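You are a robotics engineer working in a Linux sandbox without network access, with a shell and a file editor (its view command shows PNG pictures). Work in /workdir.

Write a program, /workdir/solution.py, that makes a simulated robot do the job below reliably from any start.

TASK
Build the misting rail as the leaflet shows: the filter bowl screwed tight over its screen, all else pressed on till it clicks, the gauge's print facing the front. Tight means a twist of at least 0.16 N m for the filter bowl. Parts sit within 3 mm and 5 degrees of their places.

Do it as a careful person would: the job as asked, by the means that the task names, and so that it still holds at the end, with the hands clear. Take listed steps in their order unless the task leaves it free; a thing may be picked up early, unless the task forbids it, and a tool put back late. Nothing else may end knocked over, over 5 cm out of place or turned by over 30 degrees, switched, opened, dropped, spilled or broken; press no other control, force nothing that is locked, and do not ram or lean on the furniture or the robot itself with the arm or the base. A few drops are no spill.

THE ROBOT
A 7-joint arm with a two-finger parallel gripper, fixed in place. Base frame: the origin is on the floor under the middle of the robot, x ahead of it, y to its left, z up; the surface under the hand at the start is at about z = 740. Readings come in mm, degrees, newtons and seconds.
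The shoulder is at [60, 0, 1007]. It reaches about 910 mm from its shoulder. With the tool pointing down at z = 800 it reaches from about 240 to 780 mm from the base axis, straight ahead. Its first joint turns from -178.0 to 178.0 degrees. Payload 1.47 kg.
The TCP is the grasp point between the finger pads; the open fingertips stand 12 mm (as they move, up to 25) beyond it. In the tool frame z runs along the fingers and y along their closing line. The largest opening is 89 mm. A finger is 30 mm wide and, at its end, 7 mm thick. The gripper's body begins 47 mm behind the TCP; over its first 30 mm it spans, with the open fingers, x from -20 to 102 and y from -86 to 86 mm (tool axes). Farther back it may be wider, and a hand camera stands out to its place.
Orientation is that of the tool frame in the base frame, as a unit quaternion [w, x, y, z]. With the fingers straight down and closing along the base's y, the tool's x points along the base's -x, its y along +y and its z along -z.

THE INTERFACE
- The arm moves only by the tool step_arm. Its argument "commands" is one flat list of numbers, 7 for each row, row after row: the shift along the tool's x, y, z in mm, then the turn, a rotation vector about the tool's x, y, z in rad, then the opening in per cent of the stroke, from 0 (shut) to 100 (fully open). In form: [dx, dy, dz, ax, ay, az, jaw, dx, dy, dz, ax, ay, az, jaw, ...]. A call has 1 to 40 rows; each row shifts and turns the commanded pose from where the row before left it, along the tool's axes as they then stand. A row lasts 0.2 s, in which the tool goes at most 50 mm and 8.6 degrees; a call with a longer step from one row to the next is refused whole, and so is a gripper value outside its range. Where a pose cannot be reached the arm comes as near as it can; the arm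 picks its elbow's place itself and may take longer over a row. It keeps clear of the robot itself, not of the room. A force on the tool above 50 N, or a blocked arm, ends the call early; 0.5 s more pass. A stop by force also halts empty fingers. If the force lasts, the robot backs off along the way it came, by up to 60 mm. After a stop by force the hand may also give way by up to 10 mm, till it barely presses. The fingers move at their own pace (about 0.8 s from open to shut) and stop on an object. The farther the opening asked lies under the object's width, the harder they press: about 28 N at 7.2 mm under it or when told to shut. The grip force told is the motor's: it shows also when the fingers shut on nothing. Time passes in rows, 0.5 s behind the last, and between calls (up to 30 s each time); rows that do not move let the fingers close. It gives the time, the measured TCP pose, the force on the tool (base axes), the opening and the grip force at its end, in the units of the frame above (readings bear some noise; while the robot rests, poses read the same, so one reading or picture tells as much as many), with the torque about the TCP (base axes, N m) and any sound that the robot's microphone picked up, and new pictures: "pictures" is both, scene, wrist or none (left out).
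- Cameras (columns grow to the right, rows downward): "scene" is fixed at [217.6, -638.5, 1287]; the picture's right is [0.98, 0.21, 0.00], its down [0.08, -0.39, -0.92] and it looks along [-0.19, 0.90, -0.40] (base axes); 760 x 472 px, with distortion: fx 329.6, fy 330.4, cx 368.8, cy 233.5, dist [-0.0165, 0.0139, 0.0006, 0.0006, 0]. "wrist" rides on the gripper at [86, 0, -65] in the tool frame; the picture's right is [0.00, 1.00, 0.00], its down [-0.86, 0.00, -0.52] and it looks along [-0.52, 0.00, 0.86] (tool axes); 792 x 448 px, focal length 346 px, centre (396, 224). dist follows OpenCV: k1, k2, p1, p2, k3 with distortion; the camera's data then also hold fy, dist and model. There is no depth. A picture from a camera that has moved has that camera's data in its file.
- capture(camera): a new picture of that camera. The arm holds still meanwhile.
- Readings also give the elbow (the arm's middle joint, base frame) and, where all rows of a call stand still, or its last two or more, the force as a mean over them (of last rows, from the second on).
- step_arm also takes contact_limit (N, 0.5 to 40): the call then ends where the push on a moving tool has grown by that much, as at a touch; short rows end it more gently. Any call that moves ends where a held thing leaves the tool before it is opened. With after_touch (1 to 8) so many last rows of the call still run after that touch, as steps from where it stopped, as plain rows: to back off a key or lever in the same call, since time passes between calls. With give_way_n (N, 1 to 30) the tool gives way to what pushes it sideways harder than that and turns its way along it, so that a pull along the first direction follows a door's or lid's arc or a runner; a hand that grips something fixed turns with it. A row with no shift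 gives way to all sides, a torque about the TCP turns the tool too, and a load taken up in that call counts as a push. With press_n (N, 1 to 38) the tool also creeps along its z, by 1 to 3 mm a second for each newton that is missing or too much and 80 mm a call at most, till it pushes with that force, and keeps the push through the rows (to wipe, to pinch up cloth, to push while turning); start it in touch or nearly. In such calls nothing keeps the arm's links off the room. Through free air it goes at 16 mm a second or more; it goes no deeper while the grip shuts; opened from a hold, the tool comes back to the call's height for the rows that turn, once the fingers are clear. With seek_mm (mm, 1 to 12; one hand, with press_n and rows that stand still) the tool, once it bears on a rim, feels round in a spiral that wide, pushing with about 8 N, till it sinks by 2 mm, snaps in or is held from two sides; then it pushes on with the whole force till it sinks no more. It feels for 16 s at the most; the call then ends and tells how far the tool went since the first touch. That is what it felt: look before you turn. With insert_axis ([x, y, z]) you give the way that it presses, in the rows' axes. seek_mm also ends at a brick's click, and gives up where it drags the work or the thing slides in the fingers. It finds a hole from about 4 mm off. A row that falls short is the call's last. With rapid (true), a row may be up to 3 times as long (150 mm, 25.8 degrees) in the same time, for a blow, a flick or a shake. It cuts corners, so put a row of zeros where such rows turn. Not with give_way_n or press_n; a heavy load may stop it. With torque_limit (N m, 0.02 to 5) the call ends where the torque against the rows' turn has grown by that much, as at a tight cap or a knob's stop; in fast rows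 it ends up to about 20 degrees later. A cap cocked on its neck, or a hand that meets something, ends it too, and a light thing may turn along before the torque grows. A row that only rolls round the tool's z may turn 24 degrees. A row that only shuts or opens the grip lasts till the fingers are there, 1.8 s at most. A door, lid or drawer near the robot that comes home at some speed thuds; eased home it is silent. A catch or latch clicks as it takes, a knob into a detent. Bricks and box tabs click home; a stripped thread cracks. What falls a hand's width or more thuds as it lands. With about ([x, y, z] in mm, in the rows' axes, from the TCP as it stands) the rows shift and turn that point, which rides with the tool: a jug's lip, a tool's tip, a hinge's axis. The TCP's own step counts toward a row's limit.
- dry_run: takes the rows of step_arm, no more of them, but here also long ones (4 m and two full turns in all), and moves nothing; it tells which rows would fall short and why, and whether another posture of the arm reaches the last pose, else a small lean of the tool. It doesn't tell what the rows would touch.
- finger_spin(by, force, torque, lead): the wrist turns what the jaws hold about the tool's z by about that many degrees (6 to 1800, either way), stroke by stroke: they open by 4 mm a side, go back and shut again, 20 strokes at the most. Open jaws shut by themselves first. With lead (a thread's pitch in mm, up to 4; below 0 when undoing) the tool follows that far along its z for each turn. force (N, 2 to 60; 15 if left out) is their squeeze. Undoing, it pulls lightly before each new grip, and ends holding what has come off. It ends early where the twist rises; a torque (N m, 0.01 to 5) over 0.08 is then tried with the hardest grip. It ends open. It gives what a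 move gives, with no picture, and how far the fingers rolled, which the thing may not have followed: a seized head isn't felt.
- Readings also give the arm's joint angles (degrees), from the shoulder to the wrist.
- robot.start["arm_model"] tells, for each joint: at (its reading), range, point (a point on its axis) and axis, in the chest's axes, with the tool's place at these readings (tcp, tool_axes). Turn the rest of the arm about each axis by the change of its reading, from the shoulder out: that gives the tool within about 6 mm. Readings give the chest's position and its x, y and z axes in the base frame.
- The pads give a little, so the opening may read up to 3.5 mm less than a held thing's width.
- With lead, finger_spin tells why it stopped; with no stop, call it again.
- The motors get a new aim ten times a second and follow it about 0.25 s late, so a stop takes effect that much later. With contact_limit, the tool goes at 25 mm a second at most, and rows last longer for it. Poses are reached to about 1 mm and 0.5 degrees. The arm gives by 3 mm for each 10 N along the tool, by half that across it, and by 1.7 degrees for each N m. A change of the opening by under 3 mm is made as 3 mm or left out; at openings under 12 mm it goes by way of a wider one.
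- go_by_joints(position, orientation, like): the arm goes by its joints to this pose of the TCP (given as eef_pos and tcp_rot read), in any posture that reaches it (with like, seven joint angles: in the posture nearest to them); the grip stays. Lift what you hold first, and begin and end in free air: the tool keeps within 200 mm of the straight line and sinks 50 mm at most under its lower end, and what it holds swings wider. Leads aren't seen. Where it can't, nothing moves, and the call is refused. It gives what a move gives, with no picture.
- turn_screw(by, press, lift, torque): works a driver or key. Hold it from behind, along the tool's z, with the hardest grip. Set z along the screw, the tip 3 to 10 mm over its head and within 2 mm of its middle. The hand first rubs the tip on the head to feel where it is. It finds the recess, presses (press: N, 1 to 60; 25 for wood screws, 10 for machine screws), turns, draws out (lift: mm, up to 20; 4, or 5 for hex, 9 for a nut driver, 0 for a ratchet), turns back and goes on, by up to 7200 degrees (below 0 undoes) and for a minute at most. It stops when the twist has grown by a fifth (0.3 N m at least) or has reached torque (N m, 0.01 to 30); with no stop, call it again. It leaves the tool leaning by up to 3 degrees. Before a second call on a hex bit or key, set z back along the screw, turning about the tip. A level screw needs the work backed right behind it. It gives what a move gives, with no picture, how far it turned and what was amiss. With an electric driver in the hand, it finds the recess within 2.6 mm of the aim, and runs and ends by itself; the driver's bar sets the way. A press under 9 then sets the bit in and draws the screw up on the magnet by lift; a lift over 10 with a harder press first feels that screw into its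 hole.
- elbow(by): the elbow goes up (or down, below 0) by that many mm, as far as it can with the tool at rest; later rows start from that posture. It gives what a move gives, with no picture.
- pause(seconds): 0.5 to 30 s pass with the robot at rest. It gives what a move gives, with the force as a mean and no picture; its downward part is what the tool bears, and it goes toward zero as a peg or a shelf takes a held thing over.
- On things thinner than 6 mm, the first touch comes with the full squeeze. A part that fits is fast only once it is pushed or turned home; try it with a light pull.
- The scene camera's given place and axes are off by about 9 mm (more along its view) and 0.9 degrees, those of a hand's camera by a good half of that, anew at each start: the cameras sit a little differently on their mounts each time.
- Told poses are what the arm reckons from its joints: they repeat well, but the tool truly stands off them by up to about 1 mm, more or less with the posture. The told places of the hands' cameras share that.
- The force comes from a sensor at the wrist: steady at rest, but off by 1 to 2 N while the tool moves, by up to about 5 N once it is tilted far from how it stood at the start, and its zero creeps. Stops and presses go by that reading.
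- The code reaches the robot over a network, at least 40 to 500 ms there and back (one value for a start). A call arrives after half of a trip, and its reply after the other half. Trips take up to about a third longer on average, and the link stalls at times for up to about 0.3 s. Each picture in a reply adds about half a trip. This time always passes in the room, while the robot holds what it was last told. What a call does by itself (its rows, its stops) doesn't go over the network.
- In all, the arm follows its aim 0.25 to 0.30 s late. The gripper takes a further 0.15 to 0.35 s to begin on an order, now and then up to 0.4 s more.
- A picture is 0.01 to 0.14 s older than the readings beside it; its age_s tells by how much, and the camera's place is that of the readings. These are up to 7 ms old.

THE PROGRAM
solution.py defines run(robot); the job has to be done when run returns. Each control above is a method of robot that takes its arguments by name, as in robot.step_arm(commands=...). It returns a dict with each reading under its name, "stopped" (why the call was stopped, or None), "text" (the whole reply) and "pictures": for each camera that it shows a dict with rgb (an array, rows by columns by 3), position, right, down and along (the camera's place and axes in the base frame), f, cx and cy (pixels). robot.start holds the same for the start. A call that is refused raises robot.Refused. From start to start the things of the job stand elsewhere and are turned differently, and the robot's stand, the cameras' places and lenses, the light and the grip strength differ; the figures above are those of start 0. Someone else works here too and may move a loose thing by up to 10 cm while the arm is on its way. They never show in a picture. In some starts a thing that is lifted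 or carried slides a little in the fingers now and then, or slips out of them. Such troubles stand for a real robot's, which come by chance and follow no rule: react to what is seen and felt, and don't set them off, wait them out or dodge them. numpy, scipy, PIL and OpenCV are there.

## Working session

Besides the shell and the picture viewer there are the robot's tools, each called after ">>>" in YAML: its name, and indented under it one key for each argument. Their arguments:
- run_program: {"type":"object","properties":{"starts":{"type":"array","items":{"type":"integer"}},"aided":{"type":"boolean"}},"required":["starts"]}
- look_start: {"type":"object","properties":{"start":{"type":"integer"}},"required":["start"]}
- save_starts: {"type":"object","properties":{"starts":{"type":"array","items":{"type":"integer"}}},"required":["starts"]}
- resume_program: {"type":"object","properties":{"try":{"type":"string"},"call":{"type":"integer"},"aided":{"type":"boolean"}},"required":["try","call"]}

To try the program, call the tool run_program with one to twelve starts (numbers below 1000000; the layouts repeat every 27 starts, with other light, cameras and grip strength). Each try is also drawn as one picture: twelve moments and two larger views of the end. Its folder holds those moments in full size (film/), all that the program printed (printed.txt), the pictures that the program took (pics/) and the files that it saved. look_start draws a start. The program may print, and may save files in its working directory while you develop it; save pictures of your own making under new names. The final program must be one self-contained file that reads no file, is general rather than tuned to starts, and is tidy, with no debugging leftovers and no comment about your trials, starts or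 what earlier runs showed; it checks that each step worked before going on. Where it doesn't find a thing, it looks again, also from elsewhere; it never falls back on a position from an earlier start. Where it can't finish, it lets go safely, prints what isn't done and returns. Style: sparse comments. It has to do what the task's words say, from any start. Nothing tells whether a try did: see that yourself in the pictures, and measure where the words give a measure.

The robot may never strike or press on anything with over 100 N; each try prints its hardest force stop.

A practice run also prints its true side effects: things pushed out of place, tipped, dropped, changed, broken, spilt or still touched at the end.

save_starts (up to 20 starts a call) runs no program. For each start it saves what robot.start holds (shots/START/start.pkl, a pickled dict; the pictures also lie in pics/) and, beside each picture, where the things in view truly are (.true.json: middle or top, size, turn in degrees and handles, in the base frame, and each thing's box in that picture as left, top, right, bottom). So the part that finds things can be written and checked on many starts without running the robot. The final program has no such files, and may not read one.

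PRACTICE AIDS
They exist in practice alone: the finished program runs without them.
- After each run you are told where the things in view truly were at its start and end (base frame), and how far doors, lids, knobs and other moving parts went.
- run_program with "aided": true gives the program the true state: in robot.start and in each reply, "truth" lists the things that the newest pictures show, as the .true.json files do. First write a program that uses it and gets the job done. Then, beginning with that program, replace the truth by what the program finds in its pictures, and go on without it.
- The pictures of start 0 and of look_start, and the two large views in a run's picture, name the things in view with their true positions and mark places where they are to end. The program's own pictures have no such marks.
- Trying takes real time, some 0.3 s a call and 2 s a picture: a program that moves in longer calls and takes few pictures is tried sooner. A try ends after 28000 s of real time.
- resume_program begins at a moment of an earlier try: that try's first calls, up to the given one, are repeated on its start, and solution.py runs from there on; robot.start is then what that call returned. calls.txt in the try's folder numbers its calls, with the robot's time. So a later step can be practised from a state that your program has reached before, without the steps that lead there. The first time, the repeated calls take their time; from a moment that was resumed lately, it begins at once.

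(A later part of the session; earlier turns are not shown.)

View /workdir/pics/m.png

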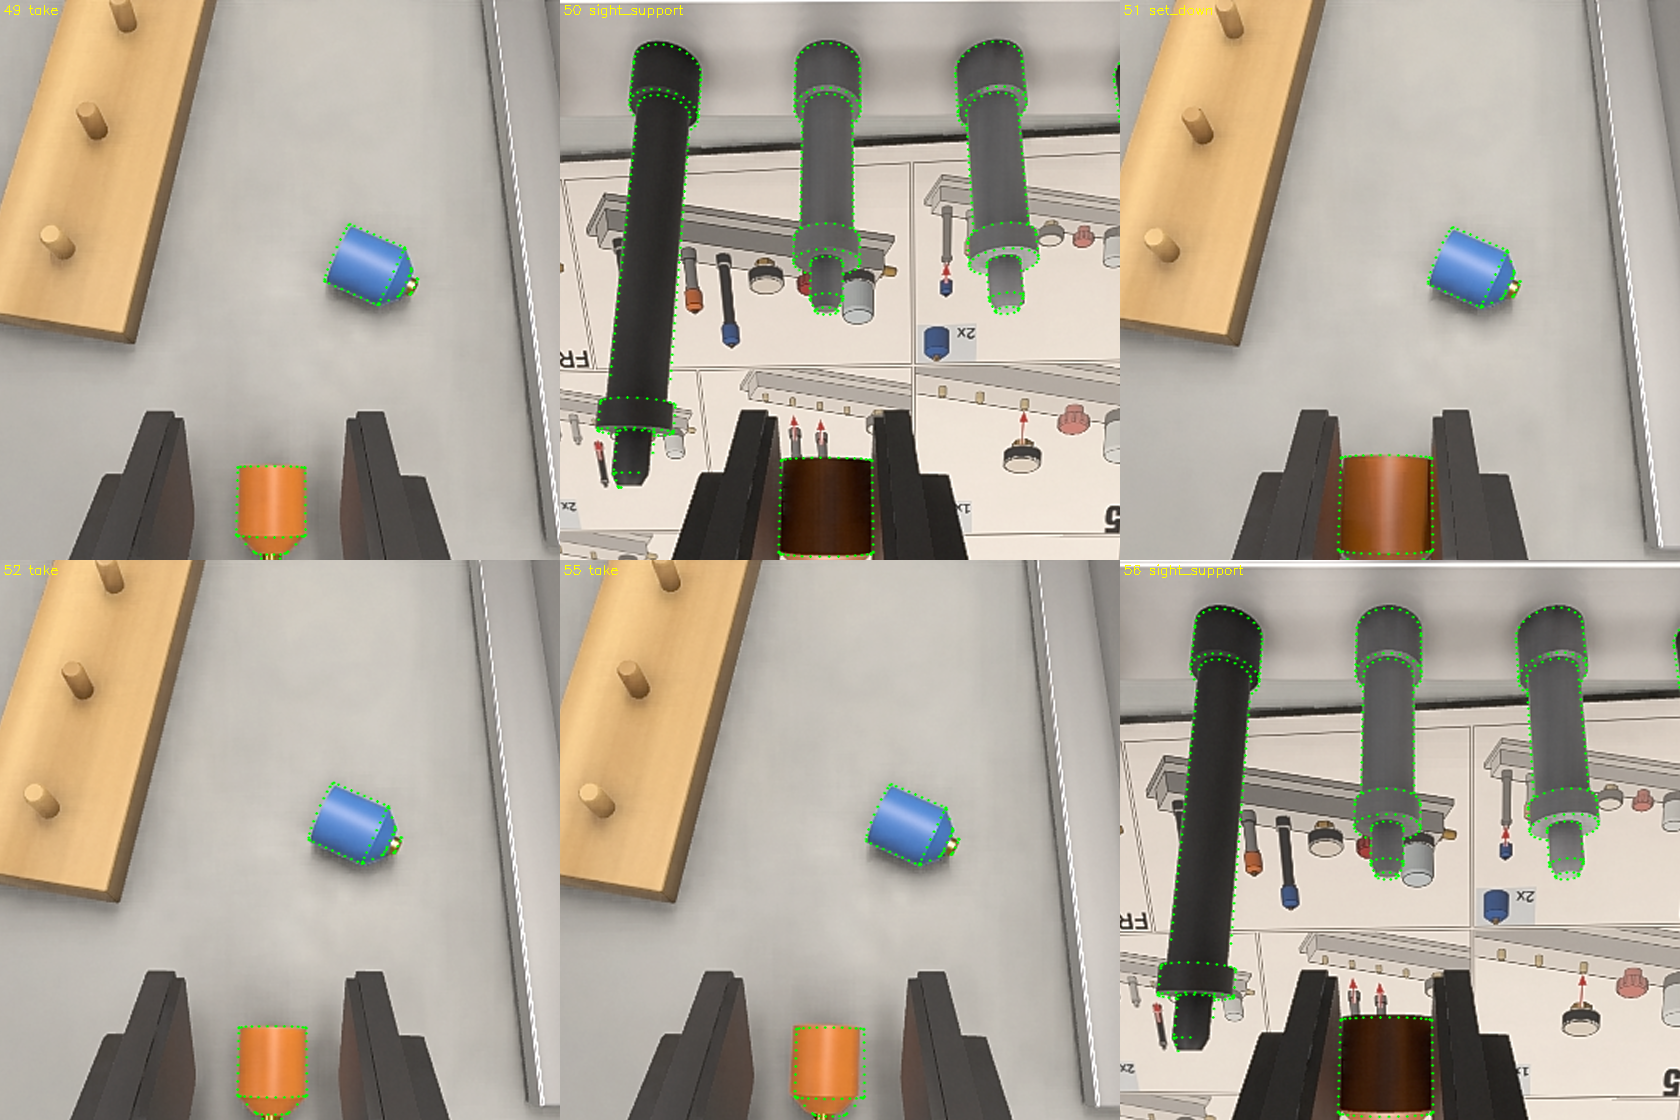

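```bash
cd /workdir && ls && wc -l src/*.py && cat dev/build.sh && cat dev/debug.py && cat src/1_shapes.py
```

```text
dev
pics
runs
shots
solution.py
src
start0
sv
  240 src/1_shapes.py
  259 src/2_vision.py
  315 src/3_finding.py
  283 src/4_arm.py
  111 src/5_grasps.py
  144 src/6_bench.py
  413 src/7_job.py
 1765 total
#!/bin/sh
# build.sh [extra files...]
cd /workdir && cat src/*.py "$@" > solution.py && python -c "import ast;ast.parse(open('/workdir/solution.py').read())" && wc -l solution.py


import pickle as _pk, time as _tm, traceback as _tb
np.set_printoptions(precision=1, suppress=True, linewidth=200)
_LOG, _J = [], []
_F = open('log.txt', 'w')
def _say(*a): print(f"[{_J[0].arm.clock:.0f}]", *a, flush=True, file=_F)
import builtins as _bi
def print(*a, **k):
    _bi.print(*a, **k)
    if 'file' not in k: _bi.print('>>>', *a, file=_F, flush=True)
def _fmt(x):
    if isinstance(x, Part): return f"{x.kind}@{x.foot.round(1)}" + ('' if x.axis[2] > .9999 else f"/{x.axis.round(2).tolist()}")
    if isinstance(x, Hold): return f"hold({'skew ' if x.skew else ''}{x.lean:.0f},w{x.width:.0f},c{x.cost:.1f})"
    if isinstance(x, (tuple, list)): return '(' + ' '.join(_fmt(y) for y in x) + ')'
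    if isinstance(x, np.ndarray): return str(x.round(1)) if x.ndim == 1 and len(x) < 4 else '.'
    if isinstance(x, (float, np.floating)): return f"{x:.2f}"
    return str(x) if isinstance(x, (int, str, bool, np.bool_)) or x is None else '.'
_note = Arm.note
def _n(self, reply):
    self.clock = reply['clock']
    if _J and (reply.get('heard') or (reply.get('stopped') and 'changed by as much' not in reply['stopped'])): _say('   !', reply.get('heard'), reply.get('stopped'))
    return _note(self, reply)
Arm.note = _n
_rest = Arm.rest
def _r(self, rows=2, **o):
    reply = _rest(self, rows, **o)
    if o.get('pictures'):
        e = {k: v for k, v in reply.items() if k != 'text'}; e['pictures'] = {'wrist': dict(reply['pictures']['wrist'])}
        e['pictures']['wrist']['rgb'] = cv2.imencode('.png', reply['pictures']['wrist']['rgb'])[1]
        h = self.held; b = _J[0].bench
        e['dev'] = dict(held=h and (h.kind, h.foot, h.rot), mount=self.camera.mount.copy(), bench=self.camera.bench, done=b.done, rail=b.rail and b.rail.pose,
                        loose=[(p.kind, p.foot, p.rot) for p in b.loose], who=[f.name for f in _tb.extract_stack()[-7:-1]])
        _LOG.append(e); self.npic = len(_LOG) - 1
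    return reply
Arm.rest = _r
def _trace(cls, name, args=True, after=None):
    f = getattr(cls, name) if cls else globals()[name]
    def g(*a, **k):
        t = _tm.process_time(); r = f(*a, **k); t = _tm.process_time() - t
        _say(name, _fmt(a[1:] if cls else a) if args else '', '->', _fmt(r), after(*a) if after else '', f"{t:.0f}s" if t > 2 else ''); return r
    setattr(cls, name, g) if cls else globals().__setitem__(name, g)
_trace(Job, 'survey', after=lambda j: f"rail {j.bench.rail.pose} mount {j.arm.camera.mount} lf {len(j.bench.leaflets)//2} spots {len(j.bench.spots)} missing {j.bench.missing()}")
_trace(Bench, 'plan'); _trace(Bench, 'plan_slide'); _trace(Job, 'locate_rail', after=lambda j: j.bench.rail.pose)
_trace(Bench, 'adopt', False, after=lambda b, *a: b.missing())
_trace(None, 'sight', False, after=lambda *a: f"#{_J[0].arm.npic}")
_sh = sight_held
def sight_held(view, held):
    r = _sh(view, held); R = view.tool_rot
    _say(f"  held #{_J[0].arm.npic} m{r[0]:.2f} dfoot(tool) {r[1].foot - held.foot} tip {turn_between(held.rot, r[1].rot)[1]:.1f}"); return r
_rd = read_dial
def read_dial(views, g):
    r = _rd(views, g); _say(f"  dial {bearing(r.rot[:, 0]):.1f} (was {bearing(g.rot[:, 0]):.1f})"); return r
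_trace(Job, 'sight_support', False); _trace(Job, 'press_on_top', False); _trace(Job, 'screw_tight', False, after=lambda j: j.arm.pos[2] - LIFT)
_trace(Job, 'set_down', False, after=lambda j, *a: _fmt(j.bench.loose[-1]))
_shut = Arm.shut
def _s(self): _shut(self); _say('  shut', self.opening)
Arm.shut = _s
_feel = Arm.feel
def _f(self, pos, *a, **k):
    r = _feel(self, pos, *a, **k)
    if r or norm(self.pos - pos) > 1.5 or self.held: _say('  feel', r, 'left', self.pos - pos, 'F', self.force)
    return r
Arm.feel = _f
_bear = Arm.bear
def _b(self, force, zero, *a):
    p, t = self.pos, self.clock; _bear(self, force, zero, *a)
    _say(f'  bear {force}: moved', self.pos - p, 'F', self.force - zero, f'{self.clock - t:.0f}s')
Arm.bear = _b
_seat = Job.seat_held
def _sd(self, seat, *a):
    r = _seat(self, seat, *a); self.aimed = seat; return r
Job.seat_held = _sd
_lg = Job.let_go
def _l(self, zero):
    a = self.arm; _bear(a, .5, zero)
    if getattr(self, 'aimed', None) and a.held:
        d = a.held.carried(a.pos, a.rot).foot - self.aimed.foot; lv = np.cross(a.rot[:, 1], UP)
        _say(f"  LANDED {a.held.kind} lean {Hold(a.held, 0).lean:.0f} err x {d @ lv:.1f} y {d @ a.rot[:, 1]:.1f} z {d[2]:.1f}"); self.aimed = None
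    _lg(self, zero)
Job.let_go = _l
_init = Job.__init__
def _i(self, robot): _init(self, robot); _J[:] = [self]; _LOG.clear()
Job.__init__ = _i
_run = run
def run(robot):
    try: _run(robot)
    except Exception: print(_tb.format_exc())
    finally:
        _pk.dump(_LOG, open('L.pkl', 'wb')); _say('END done', _J[0].bench.done, 'cpu', round(_tm.process_time()))
"""Builds the misting rail. Lengths are in mm, angles in degrees, forces in N."""
import contextlib
import functools
import itertools

import cv2
import numpy as np
from scipy import ndimage
from scipy.optimize import least_squares
from scipy.spatial import ConvexHull
from scipy.spatial.transform import Rotation

BENCH = 740.0
RAIL_TOP = 776.0
PEG_FOOT = 755.0
UP = np.array([0.0, 0.0, 1.0])

# Along the manifold: the filter head, then the six spigots.
STATIONS = (-135.1, -80.0, -25.0, 25.0, 67.0, 109.0, 151.0)


class Trouble(Exception):
    """A step did not work out; the message says how."""


def norm(v):
    return np.linalg.norm(v, axis=-1)


def unit(v):
    return v / np.maximum(norm(v), 1e-9)[..., None]


def heading(angle):
    a = np.radians(angle)
    return np.stack([np.cos(a), np.sin(a), 0.0 * a], -1)


def bearing(v):
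    return np.degrees(np.arctan2(v[..., 1], v[..., 0]))


def wrap(angle):
    return (angle + 180.0) % 360.0 - 180.0


def turn(vector):
    return Rotation.from_rotvec(vector, degrees=True).as_matrix()


def turn_between(a, b):
    """The rotation vector from frame a to frame b, in a's axes."""
    return Rotation.from_matrix(a.T @ b).as_rotvec(degrees=True)


def frame(axis):
    """A frame with the given z axis; its x is as near to level as can be."""
    x = np.cross(UP, axis) if abs(axis[2]) < 0.99 else np.cross([0.0, 1.0, 0.0], axis)
    return np.column_stack([unit(x), np.cross(axis, unit(x)), axis])


class Shape:
    """A solid of revolution: rows of radius, height and the colour up to the next row."""

    def __init__(self, rows, bulk, grip=None, clear_from=np.inf, bore=0.0):
        self.profile = np.array([row[:2] for row in rows], float)
        self.colours = [row[2] for row in rows[:-1]]
        self.bulk = bulk
        self.grip = grip
        self.clear_from = clear_from
        self.bore = bore
        self.radius, self.length = self.profile.max(0)

    def seen(self, points, eye):
        """Which points the solid itself does not hide from the eye."""
        steps = np.geomspace(0.5, 1.5 * max(self.length, 2 * self.radius), 18)
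        ray = points[:, None] + unit(eye - points)[:, None] * steps[:, None]
        heights = self.profile[:, 1] + 1e-6 * np.arange(len(self.profile))
        wall = np.interp(ray[..., 2], heights, self.profile[:, 0], 0, 0)
        out = norm(ray[..., :2])
        return ~((out < wall - 0.12) & (out >= self.bore) & (ray[..., 2] < self.clear_from)).any(1)

    def outline(self, eye, spacing):
        """Points and tangents of the rims and silhouettes that show from the eye."""
        points, tangents = [], []
        rims = list(self.profile[self.profile[:, 0] > 0])
        if self.bore:
            rims.append((self.bore, self.clear_from))
        for r, z in rims:
            angles = np.linspace(0, 360, int(6.3 * r / spacing) + 4, endpoint=False)
            points.append(r * heading(angles) + z * UP)
            tangents.append(heading(angles + 90))
        for (r0, z0), (r1, z1) in zip(self.profile, self.profile[1:]):
            if z1 - z0 < 2:
                continue
            graze = (r0 + (r1 - r0) / (z1 - z0) * (eye[2] - z0)) / max(norm(eye[:2]), 1e-6)
            if abs(graze) >= 1:
                continue
            share = np.linspace(0.08, 0.92, int((z1 - z0) / spacing) + 2)[:, None]
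            for side in (-1, 1):
                out = heading(bearing(eye) + side * np.degrees(np.arccos(graze)))
                edge = out * (r1 - r0) + (z1 - z0) * UP
                points.append(out * r0 + z0 * UP + share * edge)
                tangents.append(np.tile(unit(edge), (len(share), 1)))
        points, tangents = np.vstack(points), np.vstack(tangents)
        shown = self.seen(points, eye)
        return points[shown], tangents[shown]

    def patches(self, eye):
        """For each colour, surface points that face the eye and the area that each shows."""
        found = {}
        out = heading(np.arange(0.0, 360.0, 30.0))
        for (r0, z0), (r1, z1), colour in zip(self.profile, self.profile[1:], self.colours):
            if colour is None:
                continue
            for share in (0.3, 0.7):
                r = r0 + share * (r1 - r0)
                points = r * out + (z0 + share * (z1 - z0)) * UP
                area = r * ((out * (z1 - z0) - (r1 - r0) * UP) * unit(eye - points)).sum(1)
                found.setdefault(colour, []).append(np.column_stack([points, area]))
        for colour, rows in found.items():
            rows = np.vstack(rows)
            rows = rows[rows[:, 3] > 0]
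            rows = rows[self.seen(rows[:, :3], eye)]
            if len(rows):
                yield colour, rows[:, :3], rows[:, 3]


def riser_shape(length, colour):
    rows = [(0, 0, 'dark'), (4.3, 0, colour), (8.45, 0, colour), (8.45, 13, None), (6.4, 13, colour),
            (6.4, length - 6.3, None), (7.9, length - 6.3, colour), (7.9, length, colour),
            (3.85, length, colour), (3.85, length + 9, None), (2.6, length + 12, None), (0, length + 12)]
    return Shape(rows, [(8.5, 0, length), (4, length, length + 12)], grip=(15.8, length - 6.3, length))


def nozzle_shape(colour):
    rows = [(0, 0, None), (4.3, 0, colour), (10, 0, colour), (10, 19, colour), (4.5, 24, None),
            (2.7, 24, None), (2.7, 27, None), (0, 27)]
    return Shape(rows, [(10, 0, 21), (5, 21, 27)], grip=(20, 0, 19))


# bulk: cylinders (radius, from, to) that enclose it; grip: the width and the stretch to hold.
SHAPES = {
    'filter screen': Shape(
        [(0, 0, 'dark'), (5.5, 0, 'light'), (9.6, 0, 'grey'), (9.6, 34, 'light'), (5.5, 34, 'dark'), (0, 34)],
        [(9.6, 0, 34)], grip=(19.2, 0, 34)),
    'filter bowl': Shape(
        [(0, 0, None), (14.8, 0, 'dark'), (19.3, 0, 'dark'), (19.3, 14, None), (18, 14, 'glass'),
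         (18, 48, None), (16.5, 53.5, None), (0, 54)],
        [(19.3, 0, 54)], grip=(38, 0, 49), clear_from=14, bore=14.8),
    'valve wheel': Shape(
        [(0, 0, 'dark'), (4.3, 0, 'red'), (8.8, 0, 'red'), (8.8, 14.5, 'red'), (16.3, 14.5, 'red'),
         (16.3, 23, 'red'), (14.2, 26, 'red'), (0, 26)],
        [(9, 0, 14.5), (16.5, 14.5, 26)], grip=(32.5, 14.5, 23.5)),
    'pressure gauge': Shape(
        [(0, 0, 'dark'), (4.3, 0, 'brass'), (10.2, 0, 'brass'), (10.2, 13.6, 'dark'), (20, 13.6, 'dark'),
         (20, 28.7, None), (17.9, 30, 'light'), (0, 30)],
        [(11, 0, 13.6), (20, 13.6, 30)], grip=(40, 13.6, 28.7)),
    'short riser': riser_shape(55, 'grey'),
    'long riser': riser_shape(95, 'dark'),
    'orange nozzle': nozzle_shape('orange'),
    'blue nozzle': nozzle_shape('blue'),
    'filter head': Shape(
        [(14.2, 0, 'dark'), (14.2, 7.8, 'dark'), (4.85, 7.8, 'dark'), (4.85, 17.7, None), (3, 21, None), (0, 21)],
        [(14.2, 0, 8), (5, 8, 21)]),
    'spigot': Shape(
        [(3.85, 0, 'brass'), (3.85, 9, 'brass'), (2.57, 12, 'brass'), (0, 12)], [(4, 0, 12)]),
}


class Part:
    """A round part; foot is the middle of its lower end and rot's z its axis."""

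    def __init__(self, kind, foot, rot):
        self.kind, self.foot, self.rot = kind, np.array(foot, float), rot
        self.shape = SHAPES[kind]

    @property
    def axis(self):
        return self.rot[:, 2]

    @property
    def middle(self):
        return self.foot + self.axis * self.shape.length / 2

    def carried(self, pos, rot):
        """This part, given in the frame (pos, rot), in that frame's parent."""
        return Part(self.kind, pos + rot @ self.foot, rot @ self.rot)

    def within(self, pos, rot):
        return Part(self.kind, (self.foot - pos) @ rot, rot.T @ self.rot)

    def nudged(self, shift, spin=(0.0, 0.0, 0.0)):
        rot = turn(spin) @ self.rot
        return Part(self.kind, self.middle + shift - rot[:, 2] * self.shape.length / 2, rot)

    def distance(self, points):
        offset = points - self.foot
        z = offset @ self.axis
        out = np.sqrt(np.maximum((offset * offset).sum(-1) - z * z, 0))
        return np.min([np.maximum(out - r, np.maximum(low - z, z - high))
                       for r, low, high in self.shape.bulk], 0)


class Block:
    """A box, given by two corners in the frame (origin, rot)."""

    def __init__(self, origin, rot, low, high):
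        self.origin, self.rot = origin, rot
        self.low, self.high = np.array(low, float), np.array(high, float)

    def distance(self, points):
        local = (points - self.origin) @ self.rot
        beyond = np.maximum(self.low - local, local - self.high)
        return norm(np.maximum(beyond, 0)) + np.minimum(beyond.max(-1), 0)

    def corners(self):
        return self.origin + np.array(list(itertools.product(*zip(self.low, self.high)))) @ self.rot.T


class Rail:
    """The manifold; its front is at -y when the filter head is at -x."""

    def __init__(self, x, y, yaw):
        self.pose = np.array([x, y, yaw])
        self.origin, self.rot = np.array([x, y, RAIL_TOP]), turn(yaw * UP)
        self.stations = [Part('spigot' if i else 'filter head', self.origin + s * self.rot[:, 0], self.rot)
                         for i, s in enumerate(STATIONS)]
        self.plate = Block(self.origin, self.rot, (-167, -40, -36), (177, 40, -30))
        self.body = Block(self.origin, self.rot, (-159, -21, -36), (169, 21, 0))
        self.inlet = Block(self.origin, self.rot, (-183, -9, -26), (-160, 9, -6))
        self.solids = [self.plate, self.body, self.inlet] + self.stations


def resting(kind, spot, axis, floor=BENCH):
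    """The part at rest with its middle over the spot."""
    shape = SHAPES[kind]
    low = min(z * axis[2] - r * norm(axis[:2]) for r, z in shape.profile)
    foot = np.array([*(spot[:2] - axis[:2] * shape.length / 2), floor - low])
    return Part(kind, foot, frame(axis))
```

```bash
cd /workdir && cat src/2_vision.py
```

```text
# Colours as log brightness, log red/green and log blue/green against the bench: mean, spread.
COLOURS = {
    'red': ((-0.4, 0.88, -0.04), (0.7, 0.42, 0.2)),
    'orange': ((-0.3, 0.6, -0.66), (0.7, 0.2, 0.3)),
    'blue': ((-0.4, -0.41, 0.52), (0.7, 0.26, 0.24)),
    'brass': ((-0.3, 0.17, -0.55), (1.2, 0.22, 0.42)),
    'wood': ((-0.15, 0.28, -0.45), (0.6, 0.13, 0.2)),
    'dark': ((-1.05, 0.0, 0.0), (0.55, 0.25, 0.25)),
    'light': ((0.3, 0.0, 0.0), (0.33, 0.15, 0.15)),
    'grey': ((-0.55, 0.0, 0.0), (0.4, 0.17, 0.17)),
    'glass': ((-0.15, -0.02, 0.04), (0.45, 0.12, 0.12)),
}


def fingertip(opening):
    """How far the fingertips stand beyond the TCP."""
    return np.sqrt(54.7 ** 2 - (opening / 2 - 9.4) ** 2) - 30.04


def quaternion_frame(q):
    return Rotation.from_quat(np.roll(q, -1)).as_matrix()


class Camera:
    """What is learnt of the wrist camera: its mounting error and how the bench looks in it."""

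    def __init__(self):
        self.mount = np.zeros(6)
        self.bench = np.full(3, 128.0)

    def balance(self, views):
        pixels = np.vstack([v.rgb[:290:4, ::4].reshape(-1, 3) for v in views]) + 8.0
        logs = np.log(pixels)
        centre = np.median(logs, 0)
        for _ in range(8):
            off = logs - centre
            near = (np.abs(off.mean(1)) < 0.3) & (np.ptp(off, axis=1) < 0.08)
            centre = np.median(logs[near], 0) if near.any() else centre
        self.bench = np.exp(centre)


class View:
    """One picture of the wrist camera."""

    def __init__(self, reply, camera):
        picture = reply['pictures']['wrist']
        self.camera, self.rgb = camera, picture['rgb']
        self.told_pos = np.array(picture['position'], float)
        u, _, vt = np.linalg.svd(np.column_stack([picture['right'], picture['down'], picture['along']]))
        self.told_rot = u @ vt
        self.focal, self.centre = picture['f'], np.array([picture['cx'], picture['cy']]) - 0.5
        self.tool_pos, self.tool_rot = np.array(reply['eef_pos'], float), quaternion_frame(reply['tcp_rot'])
        self.opening = reply['gripper_width']
        self.size = np.array(self.rgb.shape[1::-1])
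        self.maps = {}

    def pose(self, mount=None):
        mount = self.camera.mount if mount is None else mount
        return self.told_pos + self.told_rot @ mount[:3], self.told_rot @ turn(mount[3:])

    def project(self, points, mount=None):
        pos, rot = self.pose(mount)
        local = (points - pos) @ rot
        return self.focal * local[..., :2] / np.maximum(local[..., 2:], 1.0) + self.centre

    def rays(self, pixels):
        flat = (pixels - self.centre) / self.focal
        return np.concatenate([flat, np.ones_like(flat[..., :1])], -1) @ self.pose()[1].T

    def point_at(self, pixels, height):
        pos, rays = self.pose()[0], self.rays(pixels)
        return pos + rays * (height - pos[2]) / np.minimum(rays[..., 2:], -0.05)

    def scale(self, point):
        """Pixels for each mm at the point."""
        pos, rot = self.pose()
        return self.focal / max((point - pos) @ rot[:, 2], 1.0)

    def shows(self, points, margin=6):
        """Which points are in the picture and not behind a finger."""
        pixels = self.project(points)
        shown = ((pixels > margin) & (pixels < self.size - margin)).all(-1)
        eye = (self.pose()[0] - self.tool_pos) @ self.tool_rot
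        local = (points - self.tool_pos) @ self.tool_rot
        tip = fingertip(self.opening)
        for x in (17, 8, 0, -8, -17):
            share = (eye[0] - x) / np.maximum(eye[0] - local[..., 0], 1e-3)
            y, z = np.abs(eye[1] + share * (local[..., 1] - eye[1])), eye[2] + share * (local[..., 2] - eye[2])
            beside = y - self.opening / 2
            shown &= ~((share < 1) & (z < tip + 3) & (beside > -1.5) & (beside < 11 + 0.45 * (tip - z))
                       & (np.abs(local[..., 1]) > self.opening / 2 + 2.5))
        return shown

    def map(self, name):
        if name not in self.maps:
            self.maps[name] = self.make_map(name).astype(np.float32)
        return self.maps[name]

    def make_map(self, name):
        if name == 'smooth':
            return cv2.GaussianBlur(np.sqrt((self.rgb + 4.0) / self.camera.bench) * 190, (0, 0), 0.7)
        if name == 'tone':
            ratio = (cv2.GaussianBlur(self.rgb.astype(np.float32), (0, 0), 0.6) + 8) / self.camera.bench
            red, green, blue = np.log(ratio).transpose(2, 0, 1)
            return np.dstack([np.log(ratio.mean(2)), red - green, blue - green])
        if name == 'edge':
            # Edge strength from 0 to 1, as a vector at twice the edge normal's angle.
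            dx, dy = (cv2.Sobel(self.map('smooth'), -1, *d) / 8 for d in ((1, 0), (0, 1)))
            double = np.dstack([(dx * dx - dy * dy).sum(2), 2 * (dx * dy).sum(2)])
            power = norm(double)[..., None]
            return double / (power + 1e-6) * np.sqrt(power) / (np.sqrt(power) + 7)
        if name == 'contrast':
            # The tone against that of the wider surroundings.
            small = np.clip(cv2.resize(self.map('tone'), None, fx=0.25, fy=0.25) * 70 + 160, 0, 255)
            around = cv2.resize(cv2.medianBlur(small.astype(np.uint8), 31), tuple(self.size))
            return self.map('tone') - (around - 159.5) / 70
        if name == 'odd':
            return np.clip(norm(self.map('contrast') / np.float32([0.6, 0.4, 0.4])) * 1.2 - 0.2, 0, 1)
        if name == 'thing':
            return cv2.morphologyEx(np.uint8(self.map('odd') > 0.3), cv2.MORPH_CLOSE, np.ones((9, 9)))
        if name == 'tinted':
            return norm(self.map('contrast')[..., 1:]) > 0.2
        if name == 'plain':
            return norm(self.map('tone') / np.float32([0.45, 0.1, 0.1])) < 1
        if name == 'speck':
            yellow = cv2.GaussianBlur(self.map('tone') @ np.float32([0, 1, -1]), (0, 0), 1)
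            speck = cv2.morphologyEx(yellow, cv2.MORPH_TOPHAT, np.ones((15, 15)))
            return cv2.dilate(np.clip(speck * 5 - 0.2, 0, 1), np.ones((7, 7)))
        mean, spread = COLOURS[name]
        off = (self.map('tone') - np.float32(mean)) / np.float32(spread)
        if name in ('dark', 'light'):
            off[..., 0] *= off[..., 0] * mean[0] < 0
        return 1 / (1 + (off * off).sum(2) ** 2 / 2)

    def sample(self, name, pixels):
        at = np.clip(np.rint(pixels), 0, self.size - 1).astype(int)
        return (self.map(name) if isinstance(name, str) else name)[at[..., 1], at[..., 0]]

    def normals(self, points, tangents):
        pixels = self.project(points)
        along = unit(self.project(points + 0.1 * tangents) - pixels)
        return pixels, along[:, ::-1] * [-1, 1]

    def edge_offsets(self, pixels, normals, reach):
        """How far along each normal the likeliest edge lies, and its strength."""
        steps = np.arange(-reach - 1, reach + 1.01, 0.25)
        at = (pixels[:, None] + normals[:, None] * steps[:, None]).astype(np.float32)
        lines = cv2.remap(self.map('smooth'), at[..., 0], at[..., 1], cv2.INTER_CUBIC)
        slope, steps = norm(lines[:, 4:] - lines[:, :-4]), steps[2:-2]
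        peak = (slope[:, 1:-1] >= slope[:, :-2]) & (slope[:, 1:-1] > slope[:, 2:])
        merit = np.minimum(slope[:, 1:-1], 25) * peak * np.exp(-(steps[1:-1] / reach) ** 2)
        best, rows = merit.argmax(1) + 1, np.arange(len(pixels))
        a, b, c = (slope[rows, best + k] for k in (-1, 0, 1))
        offsets = steps[best] + 0.125 * np.clip((a - c) / np.minimum(a - 2 * b + c, -1e-6), -1, 1)
        return offsets, b * (merit.max(1) > 0)


def unhidden(view, points, screens):
    shown = view.shows(points)
    if screens and len(points):
        eye = view.pose()[0]
        ray = points[:, None] + unit(eye - points)[:, None] * np.arange(4.0, min(norm(eye - points[0]), 220), 6)[:, None]
        for solid in screens:
            shown &= (solid.distance(ray) > 0.5).all(1)
    return shown


def outline(view, part, screens=(), pixels_apart=3.0):
    """The part's edges that the view shows, in the part's frame, and their share of all."""
    eye = (view.pose()[0] - part.foot) @ part.rot
    spacing = max(pixels_apart / view.scale(part.middle), part.shape.radius / 8)
    points, tangents = part.shape.outline(eye, spacing)
    shown = unhidden(view, part.foot + points @ part.rot.T, screens)
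    return points[shown], tangents[shown], shown.mean()


def match(view, part, reach=0.0, screens=()):
    """How well the part fits the picture (0 to 1) at the best shift within reach, and that shift."""
    points, tangents, share = outline(view, part, screens)
    if share < 0.45 or len(points) < 8:
        return None, np.zeros(2)
    pixels, normals = view.normals(part.foot + points @ part.rot.T, tangents @ part.rot.T)
    double = np.column_stack([normals[:, 0] ** 2 - normals[:, 1] ** 2, 2 * normals[:, 0] * normals[:, 1]])
    patches = []
    for colour, spots, area in part.shape.patches((view.pose()[0] - part.foot) @ part.rot):
        spots = part.foot + spots @ part.rot.T
        shown = unhidden(view, spots, screens)
        if shown.any():
            weight = area[shown] / np.sqrt(area[shown].sum())
            patches.append((colour, view.project(spots[shown]), weight))
    total = sum(weight.sum() for _, _, weight in patches) + 1e-6

    # Every side of the part has to find its edges.
    sides = np.maximum((pixels - pixels.mean(0)) @ heading(np.arange(0.0, 360.0, 60.0))[:, :2].T, 0) + 1e-3
    sides /= sides.sum(0)

    def merit(shifts):
        edges = (view.sample('edge', pixels + shifts[:, None]) * double).sum(2)
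        edges = 0.7 * edges.mean(1) + 0.3 * (edges @ sides).min(1)
        colours = sum(view.sample(c, at + shifts[:, None]) @ weight for c, at, weight in patches) / total
        return np.sqrt(np.maximum(edges, 1e-3) * np.maximum(colours, 1e-3))

    best, reach = np.zeros(2), reach * view.scale(part.middle)
    step = max(1.0, reach / 7)
    while True:
        line = np.arange(-round(reach / step), round(reach / step) + 1) * step
        shifts = best + np.stack(np.meshgrid(line, line), -1).reshape(-1, 2)
        merits = merit(shifts)
        best = shifts[merits.argmax()]
        if step <= 1:
            return float(merits.max()), best
        reach, step = step, max(1.0, step / 3)


def slid(view, part, shift):
    """The part moved on its level by a shift in the picture."""
    return part.nudged(view.point_at(view.project(part.middle) + shift, part.middle[2]) - part.middle)


def fit(views, model, spread, reaches=(4, 3, 2, 1.5), screens=()):
    """Fits the edges of model(x) = (parts, camera mount) to the views; x is about 0 +- spread."""
    spread = np.array(spread, float)
    x = np.zeros(len(spread))
    for reach in reaches:
        parts, mount = model(x)
        varied = [model(x + step) for step in 0.01 * np.eye(len(x))]
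        slopes, offsets, weights = [], [], []
        for view, (i, part) in itertools.product(views, enumerate(parts)):
            points, tangents, _ = outline(view, part, screens, 2.0)
            if len(points) < 5:
                continue
            world = part.foot + points @ part.rot.T
            normals = view.normals(world, tangents @ part.rot.T)[1]
            pixels = view.project(world, mount)
            offset, strength = view.edge_offsets(pixels, normals, reach)
            moved = [view.project(p[i].foot + points @ p[i].rot.T, m) for p, m in varied]
            slopes.append(((np.array(moved) - pixels) * normals).sum(2).T / 0.01)
            offsets.append(offset)
            weights.append(np.clip((strength - 3) / 12, 0, 1))
        if not slopes:
            break
        slopes, offsets, weights = np.vstack(slopes), np.concatenate(offsets), np.concatenate(weights)
        prior, step = 4 / spread ** 2, np.zeros(len(x))
        for _ in range(5):
            robust = weights / (1 + ((offsets - slopes @ step) * 3 / reach) ** 2)
            step = np.linalg.solve(slopes.T @ (slopes * robust[:, None]) + np.diag(prior),
                                   slopes.T @ (robust * offsets) - prior * x)
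        x += step
    return x


def settle(views, part, screens=(), reaches=(4, 3, 2, 1.5)):
    """Refines the place and heading of a part that is at rest."""
    def model(x):
        return [part.nudged([x[0], x[1], 0.0], x[2] * UP)], None
    spin = 15 if abs(part.axis[2]) < 0.9 else 1e-3
    return model(fit(views, model, (6, 6, spin), reaches, screens))[0][0]
```

```bash
cd /workdir && cat src/3_finding.py
```

```text
class Ground:
    """Views merged into maps of a level plane."""

    CELL, REACH = 3.0, 960.0

    def __init__(self, views, height, screens=()):
        line = np.arange(-self.REACH, self.REACH, self.CELL)
        self.points = np.stack([*np.meshgrid(line, line, indexing='ij'), np.full((len(line),) * 2, height)], -1)
        flat = self.points.reshape(-1, 3)
        inside = np.flatnonzero((norm(flat[:, :2]) < self.REACH) & (norm(flat[:, :2]) > 240))
        self.lookups, count = [], np.zeros(len(flat))
        for view in views:
            pixels = view.project(flat[inside])
            near = ((pixels > 0) & (pixels < view.size)).all(1) & (norm(flat[inside] - view.pose()[0]) < 800)
            cells, pixels = inside[near], pixels[near]
            shown = view.shows(flat[cells]) & (view.sample(silhouette(view, screens), pixels) == 0)
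            self.lookups.append((view, cells[shown], pixels[shown].astype(np.float32)))
            count[cells[shown]] += 1
        self.count = count.reshape(self.points.shape[:2])

    def merged(self, name):
        total = np.zeros(self.count.size, np.float32)
        for view, cells, pixels in self.lookups:
            total[cells] += view.sample(name, pixels)
        return total.reshape(self.count.shape) / np.maximum(self.count, 1)

    def blobs(self, level, size, least, most):
        """The middles of the strongest blobs of about that size."""
        spread = size / self.CELL / 3
        response = cv2.GaussianBlur(level, (0, 0), spread) - cv2.GaussianBlur(level, (0, 0), 2.5 * spread)
        peaks = (response == ndimage.maximum_filter(response, 5)) & (response > least)
        return self.points[peaks][np.argsort(-response[peaks])[:most]]


def silhouette(view, blocks):
    mask = np.zeros(view.size[::-1], np.uint8)
    pos, rot = view.pose()
    for block in blocks:
        corners = block.corners()
        points = np.vstack([np.linspace(a, b, 6) for a, b in itertools.combinations(corners, 2)])
        points = points[(points - pos) @ rot[:, 2] > 30]
        if len(points) > 2:
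            cv2.fillConvexPoly(mask, cv2.convexHull(np.int32(view.project(points))), 1)
    return mask


def find_leaflets(views):
    """The standing leaflets, from printed features that two views share."""
    sift, features, points = cv2.SIFT_create(contrastThreshold=0.02), [], [np.zeros((0, 3))]
    for view in views:
        keys, codes = sift.detectAndCompute(np.clip(view.map('smooth').mean(2), 0, 255).astype(np.uint8), None)
        if len(keys) > 2:
            features.append((view.pose()[0], unit(view.rays(np.array([k.pt for k in keys]))), codes))
    for (a, rays_a, codes_a), (b, rays_b, codes_b) in itertools.combinations(features, 2):
        if not 60 < norm(a - b) < 330:
            continue
        pairs = np.array([(m.queryIdx, m.trainIdx) for m, n in cv2.BFMatcher().knnMatch(codes_a, codes_b, k=2)
                          if m.distance < 0.75 * n.distance], int).reshape(-1, 2)
        ray_a, ray_b = rays_a[pairs[:, 0]], rays_b[pairs[:, 1]]
        across = np.cross(ray_a, ray_b)
        square = (across * across).sum(1) + 1e-9
        on_a = a + ray_a * ((np.cross(b - a, ray_b) * across).sum(1) / square)[:, None]
        on_b = b + ray_b * ((np.cross(b - a, ray_a) * across).sum(1) / square)[:, None]
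        points.append((on_a + on_b)[(norm(on_a - on_b) < 8) & (square > 0.02)] / 2)
    points = np.vstack(points)
    points = points[(points[:, 2] > BENCH + 10) & (points[:, 2] < BENCH + 280) & (norm(points[:, :2]) < 1250)]
    points = np.unique(np.round(points / 8), axis=0) * 8

    leaflets = []
    while len(points) > 25 and len(leaflets) < 3:
        best = (0,)
        for yaw in range(0, 360, 2):
            rot = turn(yaw * UP) @ turn([-27.0, 0.0, 0.0])
            local = (points - BENCH * UP) @ rot
            votes, xs, ys = np.histogram2d(local[:, 0], local[:, 1], (np.arange(-1300, 1300, 20), np.arange(200, 1300, 4)))
            votes = cv2.boxFilter(votes, -1, (5, 21), normalize=False, borderType=cv2.BORDER_CONSTANT)
            i, j = np.unravel_index(votes.argmax(), votes.shape)
            if votes[i, j] > best[0]:
                best = votes[i, j], rot, local, (abs(local[:, 0] - xs[i] - 10) < 215) & (abs(local[:, 1] - ys[j] - 2) < 12)
        if best[0] < 25:
            break
        _, rot, local, on = best
        slope = np.polyfit(local[on, 0], local[on, 1], 1)[0]
        rot = turn(np.degrees(slope) / rot[2, 2] * UP) @ rot
        local = (points - BENCH * UP) @ rot
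        left, right = np.percentile(local[on, 0], (0.5, 99.5))
        half = 210 + max(420 - (right - left), 0) / 2
        face = np.median(local[on, 1])
        origin = BENCH * UP + rot @ [(left + right) / 2, face, -face * rot[2, 1] / rot[2, 2]]
        leaflet = Block(origin, rot, (-half, -3, 0), (half, 12, 300))
        stand = Block(origin, turn(bearing(rot[:, 0]) * UP), (-half, 50, 0), (half, 195, 100))
        if np.ptp(points[on, 2]) > 70 and right - left > 150:
            leaflets.append((leaflet, stand))
        points = points[leaflet.distance(points) > 40]
    return [block for pair in leaflets for block in pair]


def find_rail(views, leaflets):
    """The manifold, roughly: a dark head with a row of brass specks."""
    ground = Ground(views, RAIL_TOP + 7, leaflets)
    yaws, along = np.arange(0.0, 360.0, 1.5), np.array(STATIONS[1:]) - STATIONS[0]
    along = np.r_[along, along - 21]
    best = (0.0,)
    for head in ground.blobs(ground.merged('odd') * ground.merged('dark'), 26, 0.03, 25):
        spots = head + heading(yaws)[:, None] * along[:, None]
        total, count = np.zeros(spots.shape[:2]), np.full(spots.shape[:2], 0.5)
        for view in views:
            shown = view.shows(spots)
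            total += shown * view.sample('speck', view.project(spots))
            count += shown
        mean = total / count
        merit = np.sqrt((mean[:, :6] - mean[:, 6:]).clip(0)).mean(1) ** 2
        if merit.max() > best[0]:
            best = merit.max(), head, yaws[merit.argmax()]
    if best[0] < 0.2:
        return None
    return Rail(*(best[1] - STATIONS[0] * heading(best[2]))[:2], best[2])


def align_rail(views, rail, reach, calibrate=False):
    """Refines the manifold's pose from its stations, and with it the camera's mounting if asked."""
    camera = views[0].camera
    spread = np.array([8, 8, 3] + ([6, 6, 6, 0.8, 0.8, 0.8] if calibrate else []))
    for search in (reach, 4):
        start, mount = rail.pose, camera.mount.copy()

        def unpack(x):
            return Rail(*(start + x[:3])), mount + (x[3:] if calibrate else 0)

        sights = []
        for view, (i, station) in itertools.product(views, enumerate(rail.stations)):
            merit, shift = match(view, station, search)
            if merit and merit > 0.3:
                sights.append((view, i, view.project(station.middle) + shift, merit))
        if len(sights) < len(spread) or len({sight[1] for sight in sights}) < 3:
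            return None

        def errors(x):
            trial, eye = unpack(x)
            return np.concatenate([merit * (view.project(trial.stations[i].middle, eye) - pixel)
                                   for view, i, pixel, merit in sights] + [0.3 * x / spread])

        x = np.zeros(len(spread))
        for scale in (3.0, 0.7):
            x = least_squares(errors, x, loss='soft_l1' if scale > 1 else 'cauchy', f_scale=scale).x
        rail, camera.mount = unpack(x)
    start, mount = rail.pose, camera.mount.copy()

    def model(x):
        trial, eye = unpack(x)
        return trial.stations, eye

    rail, camera.mount = unpack(fit(views, model, spread, (3, 2, 1.5)))
    return rail


def nearest_views(views, part, screens, count):
    points = np.linspace(part.foot, part.foot + part.axis * part.shape.length, 4) + 4 * UP
    ranked = sorted(views, key=lambda view: norm(view.pose()[0] - part.middle))
    return list(itertools.islice((v for v in ranked if v.shows(points, 20).all()
                                  and unhidden(v, points, screens).mean() > 0.7), count))


def rate(views, part, screens=(), slack=1.5):
    merits = [match(view, part, slack, screens)[0] for view in views]
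    merits = [merit for merit in merits if merit is not None]
    return np.mean(merits) if merits else 0.0


def rests(kind, spot, unusual):
    """The ways in which a part may rest; the kit comes in the usual ones."""
    upright = [resting(kind, spot, UP)]
    lying = [resting(kind, spot, heading(yaw)) for yaw in np.arange(0.0, 360.0, 10 if 'riser' in kind else 20)]
    if unusual:
        overturned = [] if 'riser' in kind or 'nozzle' in kind or 'screen' in kind else [resting(kind, spot, -UP)]
        return upright + lying + overturned
    return lying if 'nozzle' in kind else upright + lying if 'bowl' in kind else [] if 'riser' in kind else upright


def best_rest(views, poses, reach, screens):
    """The pose that fits the views best once it is shifted and refined, and its merit."""
    views = nearest_views(views, poses[0], screens, 4) if poses else []
    if not views:
        return 0.0, None
    tries = []
    for view, pose in itertools.product(views[:2], poses):
        merit, shift = match(view, pose, reach)
        if merit and merit > 0.22:
            tries.append((merit, slid(view, pose, shift)))
    tries = [part for _, part in sorted(tries, key=lambda t: -t[0])[:12]]
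    tries.sort(key=lambda part: -rate(views, part, slack=2.5))
    found = [settle(views, part, reaches=(4, 3, 2)) for part in tries[:3]]
    return max(((rate(views, part, screens), part) for part in found), key=lambda f: f[0], default=(0.0, None))


def find_strip(ground):
    """The wooden strip with the risers' pegs."""
    wood = cv2.morphologyEx(np.uint8(ground.merged('wood') > 0.3), cv2.MORPH_CLOSE, np.ones((7, 7)))
    labels, count = ndimage.label(cv2.morphologyEx(wood, cv2.MORPH_OPEN, np.ones((3, 3))))
    strips = []
    for label in range(1, count + 1):
        cells = ground.points[labels == label, :2].astype(np.float32)
        centre, (long, wide), yaw = cv2.minAreaRect(cells)
        if wide > long:
            long, wide, yaw = wide, long, yaw + 90
        if abs(long - 182) < 22 and abs(wide - 52) < 16:
            strips.append(Block(np.array([*centre, BENCH]), turn(yaw * UP), (-92, -27, 0), (92, 27, 27)))
    return min(strips, key=lambda strip: norm(strip.origin), default=None)


def find_parts(views, kinds, centre, radius, blocks, known=(), unusual=False):
    """Candidates (merit, part) of these kinds that stand apart from what is known, best first."""
    ground = Ground(views, BENCH + 12, blocks)
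    screens = [*blocks, *known]
    found = []
    strip = find_strip(ground) if any('riser' in kind for kind in kinds) else None
    if strip:
        for along, kind in itertools.product((-66, -22, 22, 66), kinds):
            if 'riser' in kind:
                peg = resting(kind, strip.origin + along * strip.rot[:, 0], UP, PEG_FOOT)
                found.append(best_rest(views, [peg], 12, screens))
    colours = {colour: ground.merged(colour) for colour in ('red', 'orange', 'blue')}
    tinted, plain = ground.merged('tinted'), ground.merged('plain')
    for spot in ground.blobs(ground.merged('odd') * (ground.count >= min(2, len(views))), 22, 0.06, 60):
        if norm(spot - centre) > radius or any(solid.distance(spot) < 4 for solid in screens + ([strip] if strip else [])):
            continue
        away = norm(ground.points - spot)
        near, around = away < 10, (away > 30) & (away < 55) & (ground.count > 0)
        alone = around.any() and plain[around].mean() > 0.5
        for kind in kinds:
            colour = next((c for c in colours if c in SHAPES[kind].colours), None)
            if colours[colour][near].mean() > 0.2 if colour else alone and tinted[near].mean() < 0.5:
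                found.append(best_rest(views, rests(kind, spot, unusual), 6 + 0.35 * SHAPES[kind].length, screens))
    found = [(merit, part) for merit, part in found
             if part and all(solid.distance(part.middle) > 3 for solid in screens)]
    return sorted(found, key=lambda f: -f[0]), strip


class Clutter:
    """Whatever else stands about: the space, up from the bench, that no view shows to be empty."""

    CELL, REACH, LEVELS = 8.0, 1000.0, 15

    def __init__(self, views, known):
        line = np.arange(-self.REACH, self.REACH, self.CELL)
        cells = np.stack([*np.meshgrid(line, line, indexing='ij'), np.full((len(line),) * 2, BENCH)], -1)
        standing = (norm(cells[..., :2]) > 280) & (norm(cells[..., :2]) < self.REACH - 50)
        filled = np.zeros((*standing.shape, self.LEVELS + 3), bool)
        for level in range(1, self.LEVELS):
            points = cells[standing] + level * self.CELL * UP
            odd, count = np.zeros(len(points)), np.zeros(len(points))
            for view in views:
                shown = np.flatnonzero(view.shows(points) & (norm(points - view.pose()[0]) < 800))
                odd[shown] += view.sample('thing', view.project(points[shown]))
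                count[shown] += 1
            solid = (odd >= 3) & (odd > 0.85 * count)
            solid[solid] = np.min([thing.distance(points[solid]) for thing in known], 0) > 16
            filled[standing, level:level + 3] |= solid[:, None]
            standing[standing.copy()] = solid
            standing = ndimage.binary_dilation(standing, np.ones((3, 3)))
        self.field = ndimage.distance_transform_edt(~filled) * self.CELL - self.CELL / 2

    def distance(self, points):
        at = (points - [-self.REACH, -self.REACH, BENCH]) / self.CELL
        inside = np.clip(at, 0, np.array(self.field.shape) - 1)
        field = ndimage.map_coordinates(self.field, inside.reshape(-1, 3).T, order=1)
        return np.hypot(field.reshape(points.shape[:-1]).clip(0), norm(at - inside) * self.CELL)


def read_dial(views, gauge):
    """The gauge turned so that its x runs along the print, from the needle and the scale's ticks."""
    angles = np.arange(0.0, 360.0, 0.5)
    needle, ticks = np.zeros(len(angles)), np.zeros(len(angles))
    for view in views:
        def ring(radii):
            points = gauge.foot + (radii[:, None, None] * heading(angles) + 30 * UP) @ gauge.rot.T
            at = view.project(points).astype(np.float32)
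            return cv2.remap(view.map('tone'), at[..., 0], at[..., 1], cv2.INTER_LINEAR).mean(0)
        needle += ring(np.arange(4.0, 11.5, 0.5))[:, 1]
        ticks -= ring(np.arange(13.8, 16.3, 0.4))[:, 0]
    needle = ndimage.gaussian_filter1d(needle - np.median(needle), 4, mode='wrap')
    ticks = ndimage.gaussian_filter1d(ticks, 2, mode='wrap') - ndimage.gaussian_filter1d(ticks, 16, mode='wrap')
    if needle.max() < 0.03:
        raise Trouble("the gauge's print cannot be made out")
    scale = sum(np.roll(ticks, round(-2 * tick)) for tick in np.arange(-45, 226, 22.5))
    near = np.abs(wrap(angles + 225 - angles[needle.argmax()])) < 10
    return Part(gauge.kind, gauge.foot, gauge.rot @ turn(angles[near][scale[near].argmax()] * UP))


def sight(view, part, reach, screens):
    """The part near its expected place in a close view, and how well it fits there."""
    spins = (0,) if abs(part.axis[2]) > 0.9 else (0, -12, 12, -25, 25)
    return best_rest([view], [part.nudged(0.0, spin * UP) for spin in spins], reach, screens)


def sight_held(view, held):
    """The part in the fingers, which may have slid or tipped, and how well it fits the view."""
    def shown(part):
        return part.carried(view.tool_pos, view.tool_rot)

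    def refined(start):
        def moved(x):
            return start.nudged(x[:3], [0.0, x[3], 0.0])
        part = moved(fit([view], lambda x: ([shown(moved(x))], None), (2, 1.5, 2, 4)))
        return rate([view], shown(part)), part

    best = refined(held)
    if best[0] < 0.55:
        slips = [held.nudged([x, 0.0, z], [0.0, tip, 0.0])
                 for x in (-5, 0, 5) for z in (-5, 0, 5, 10) for tip in (-24, -12, 0, 12, 24)]
        slips.sort(key=lambda part: -rate([view], shown(part), slack=2.5))
        best = max([(best[0] + 0.04, best[1])] + [refined(part) for part in slips[:3]], key=lambda f: f[0])
    return best
```

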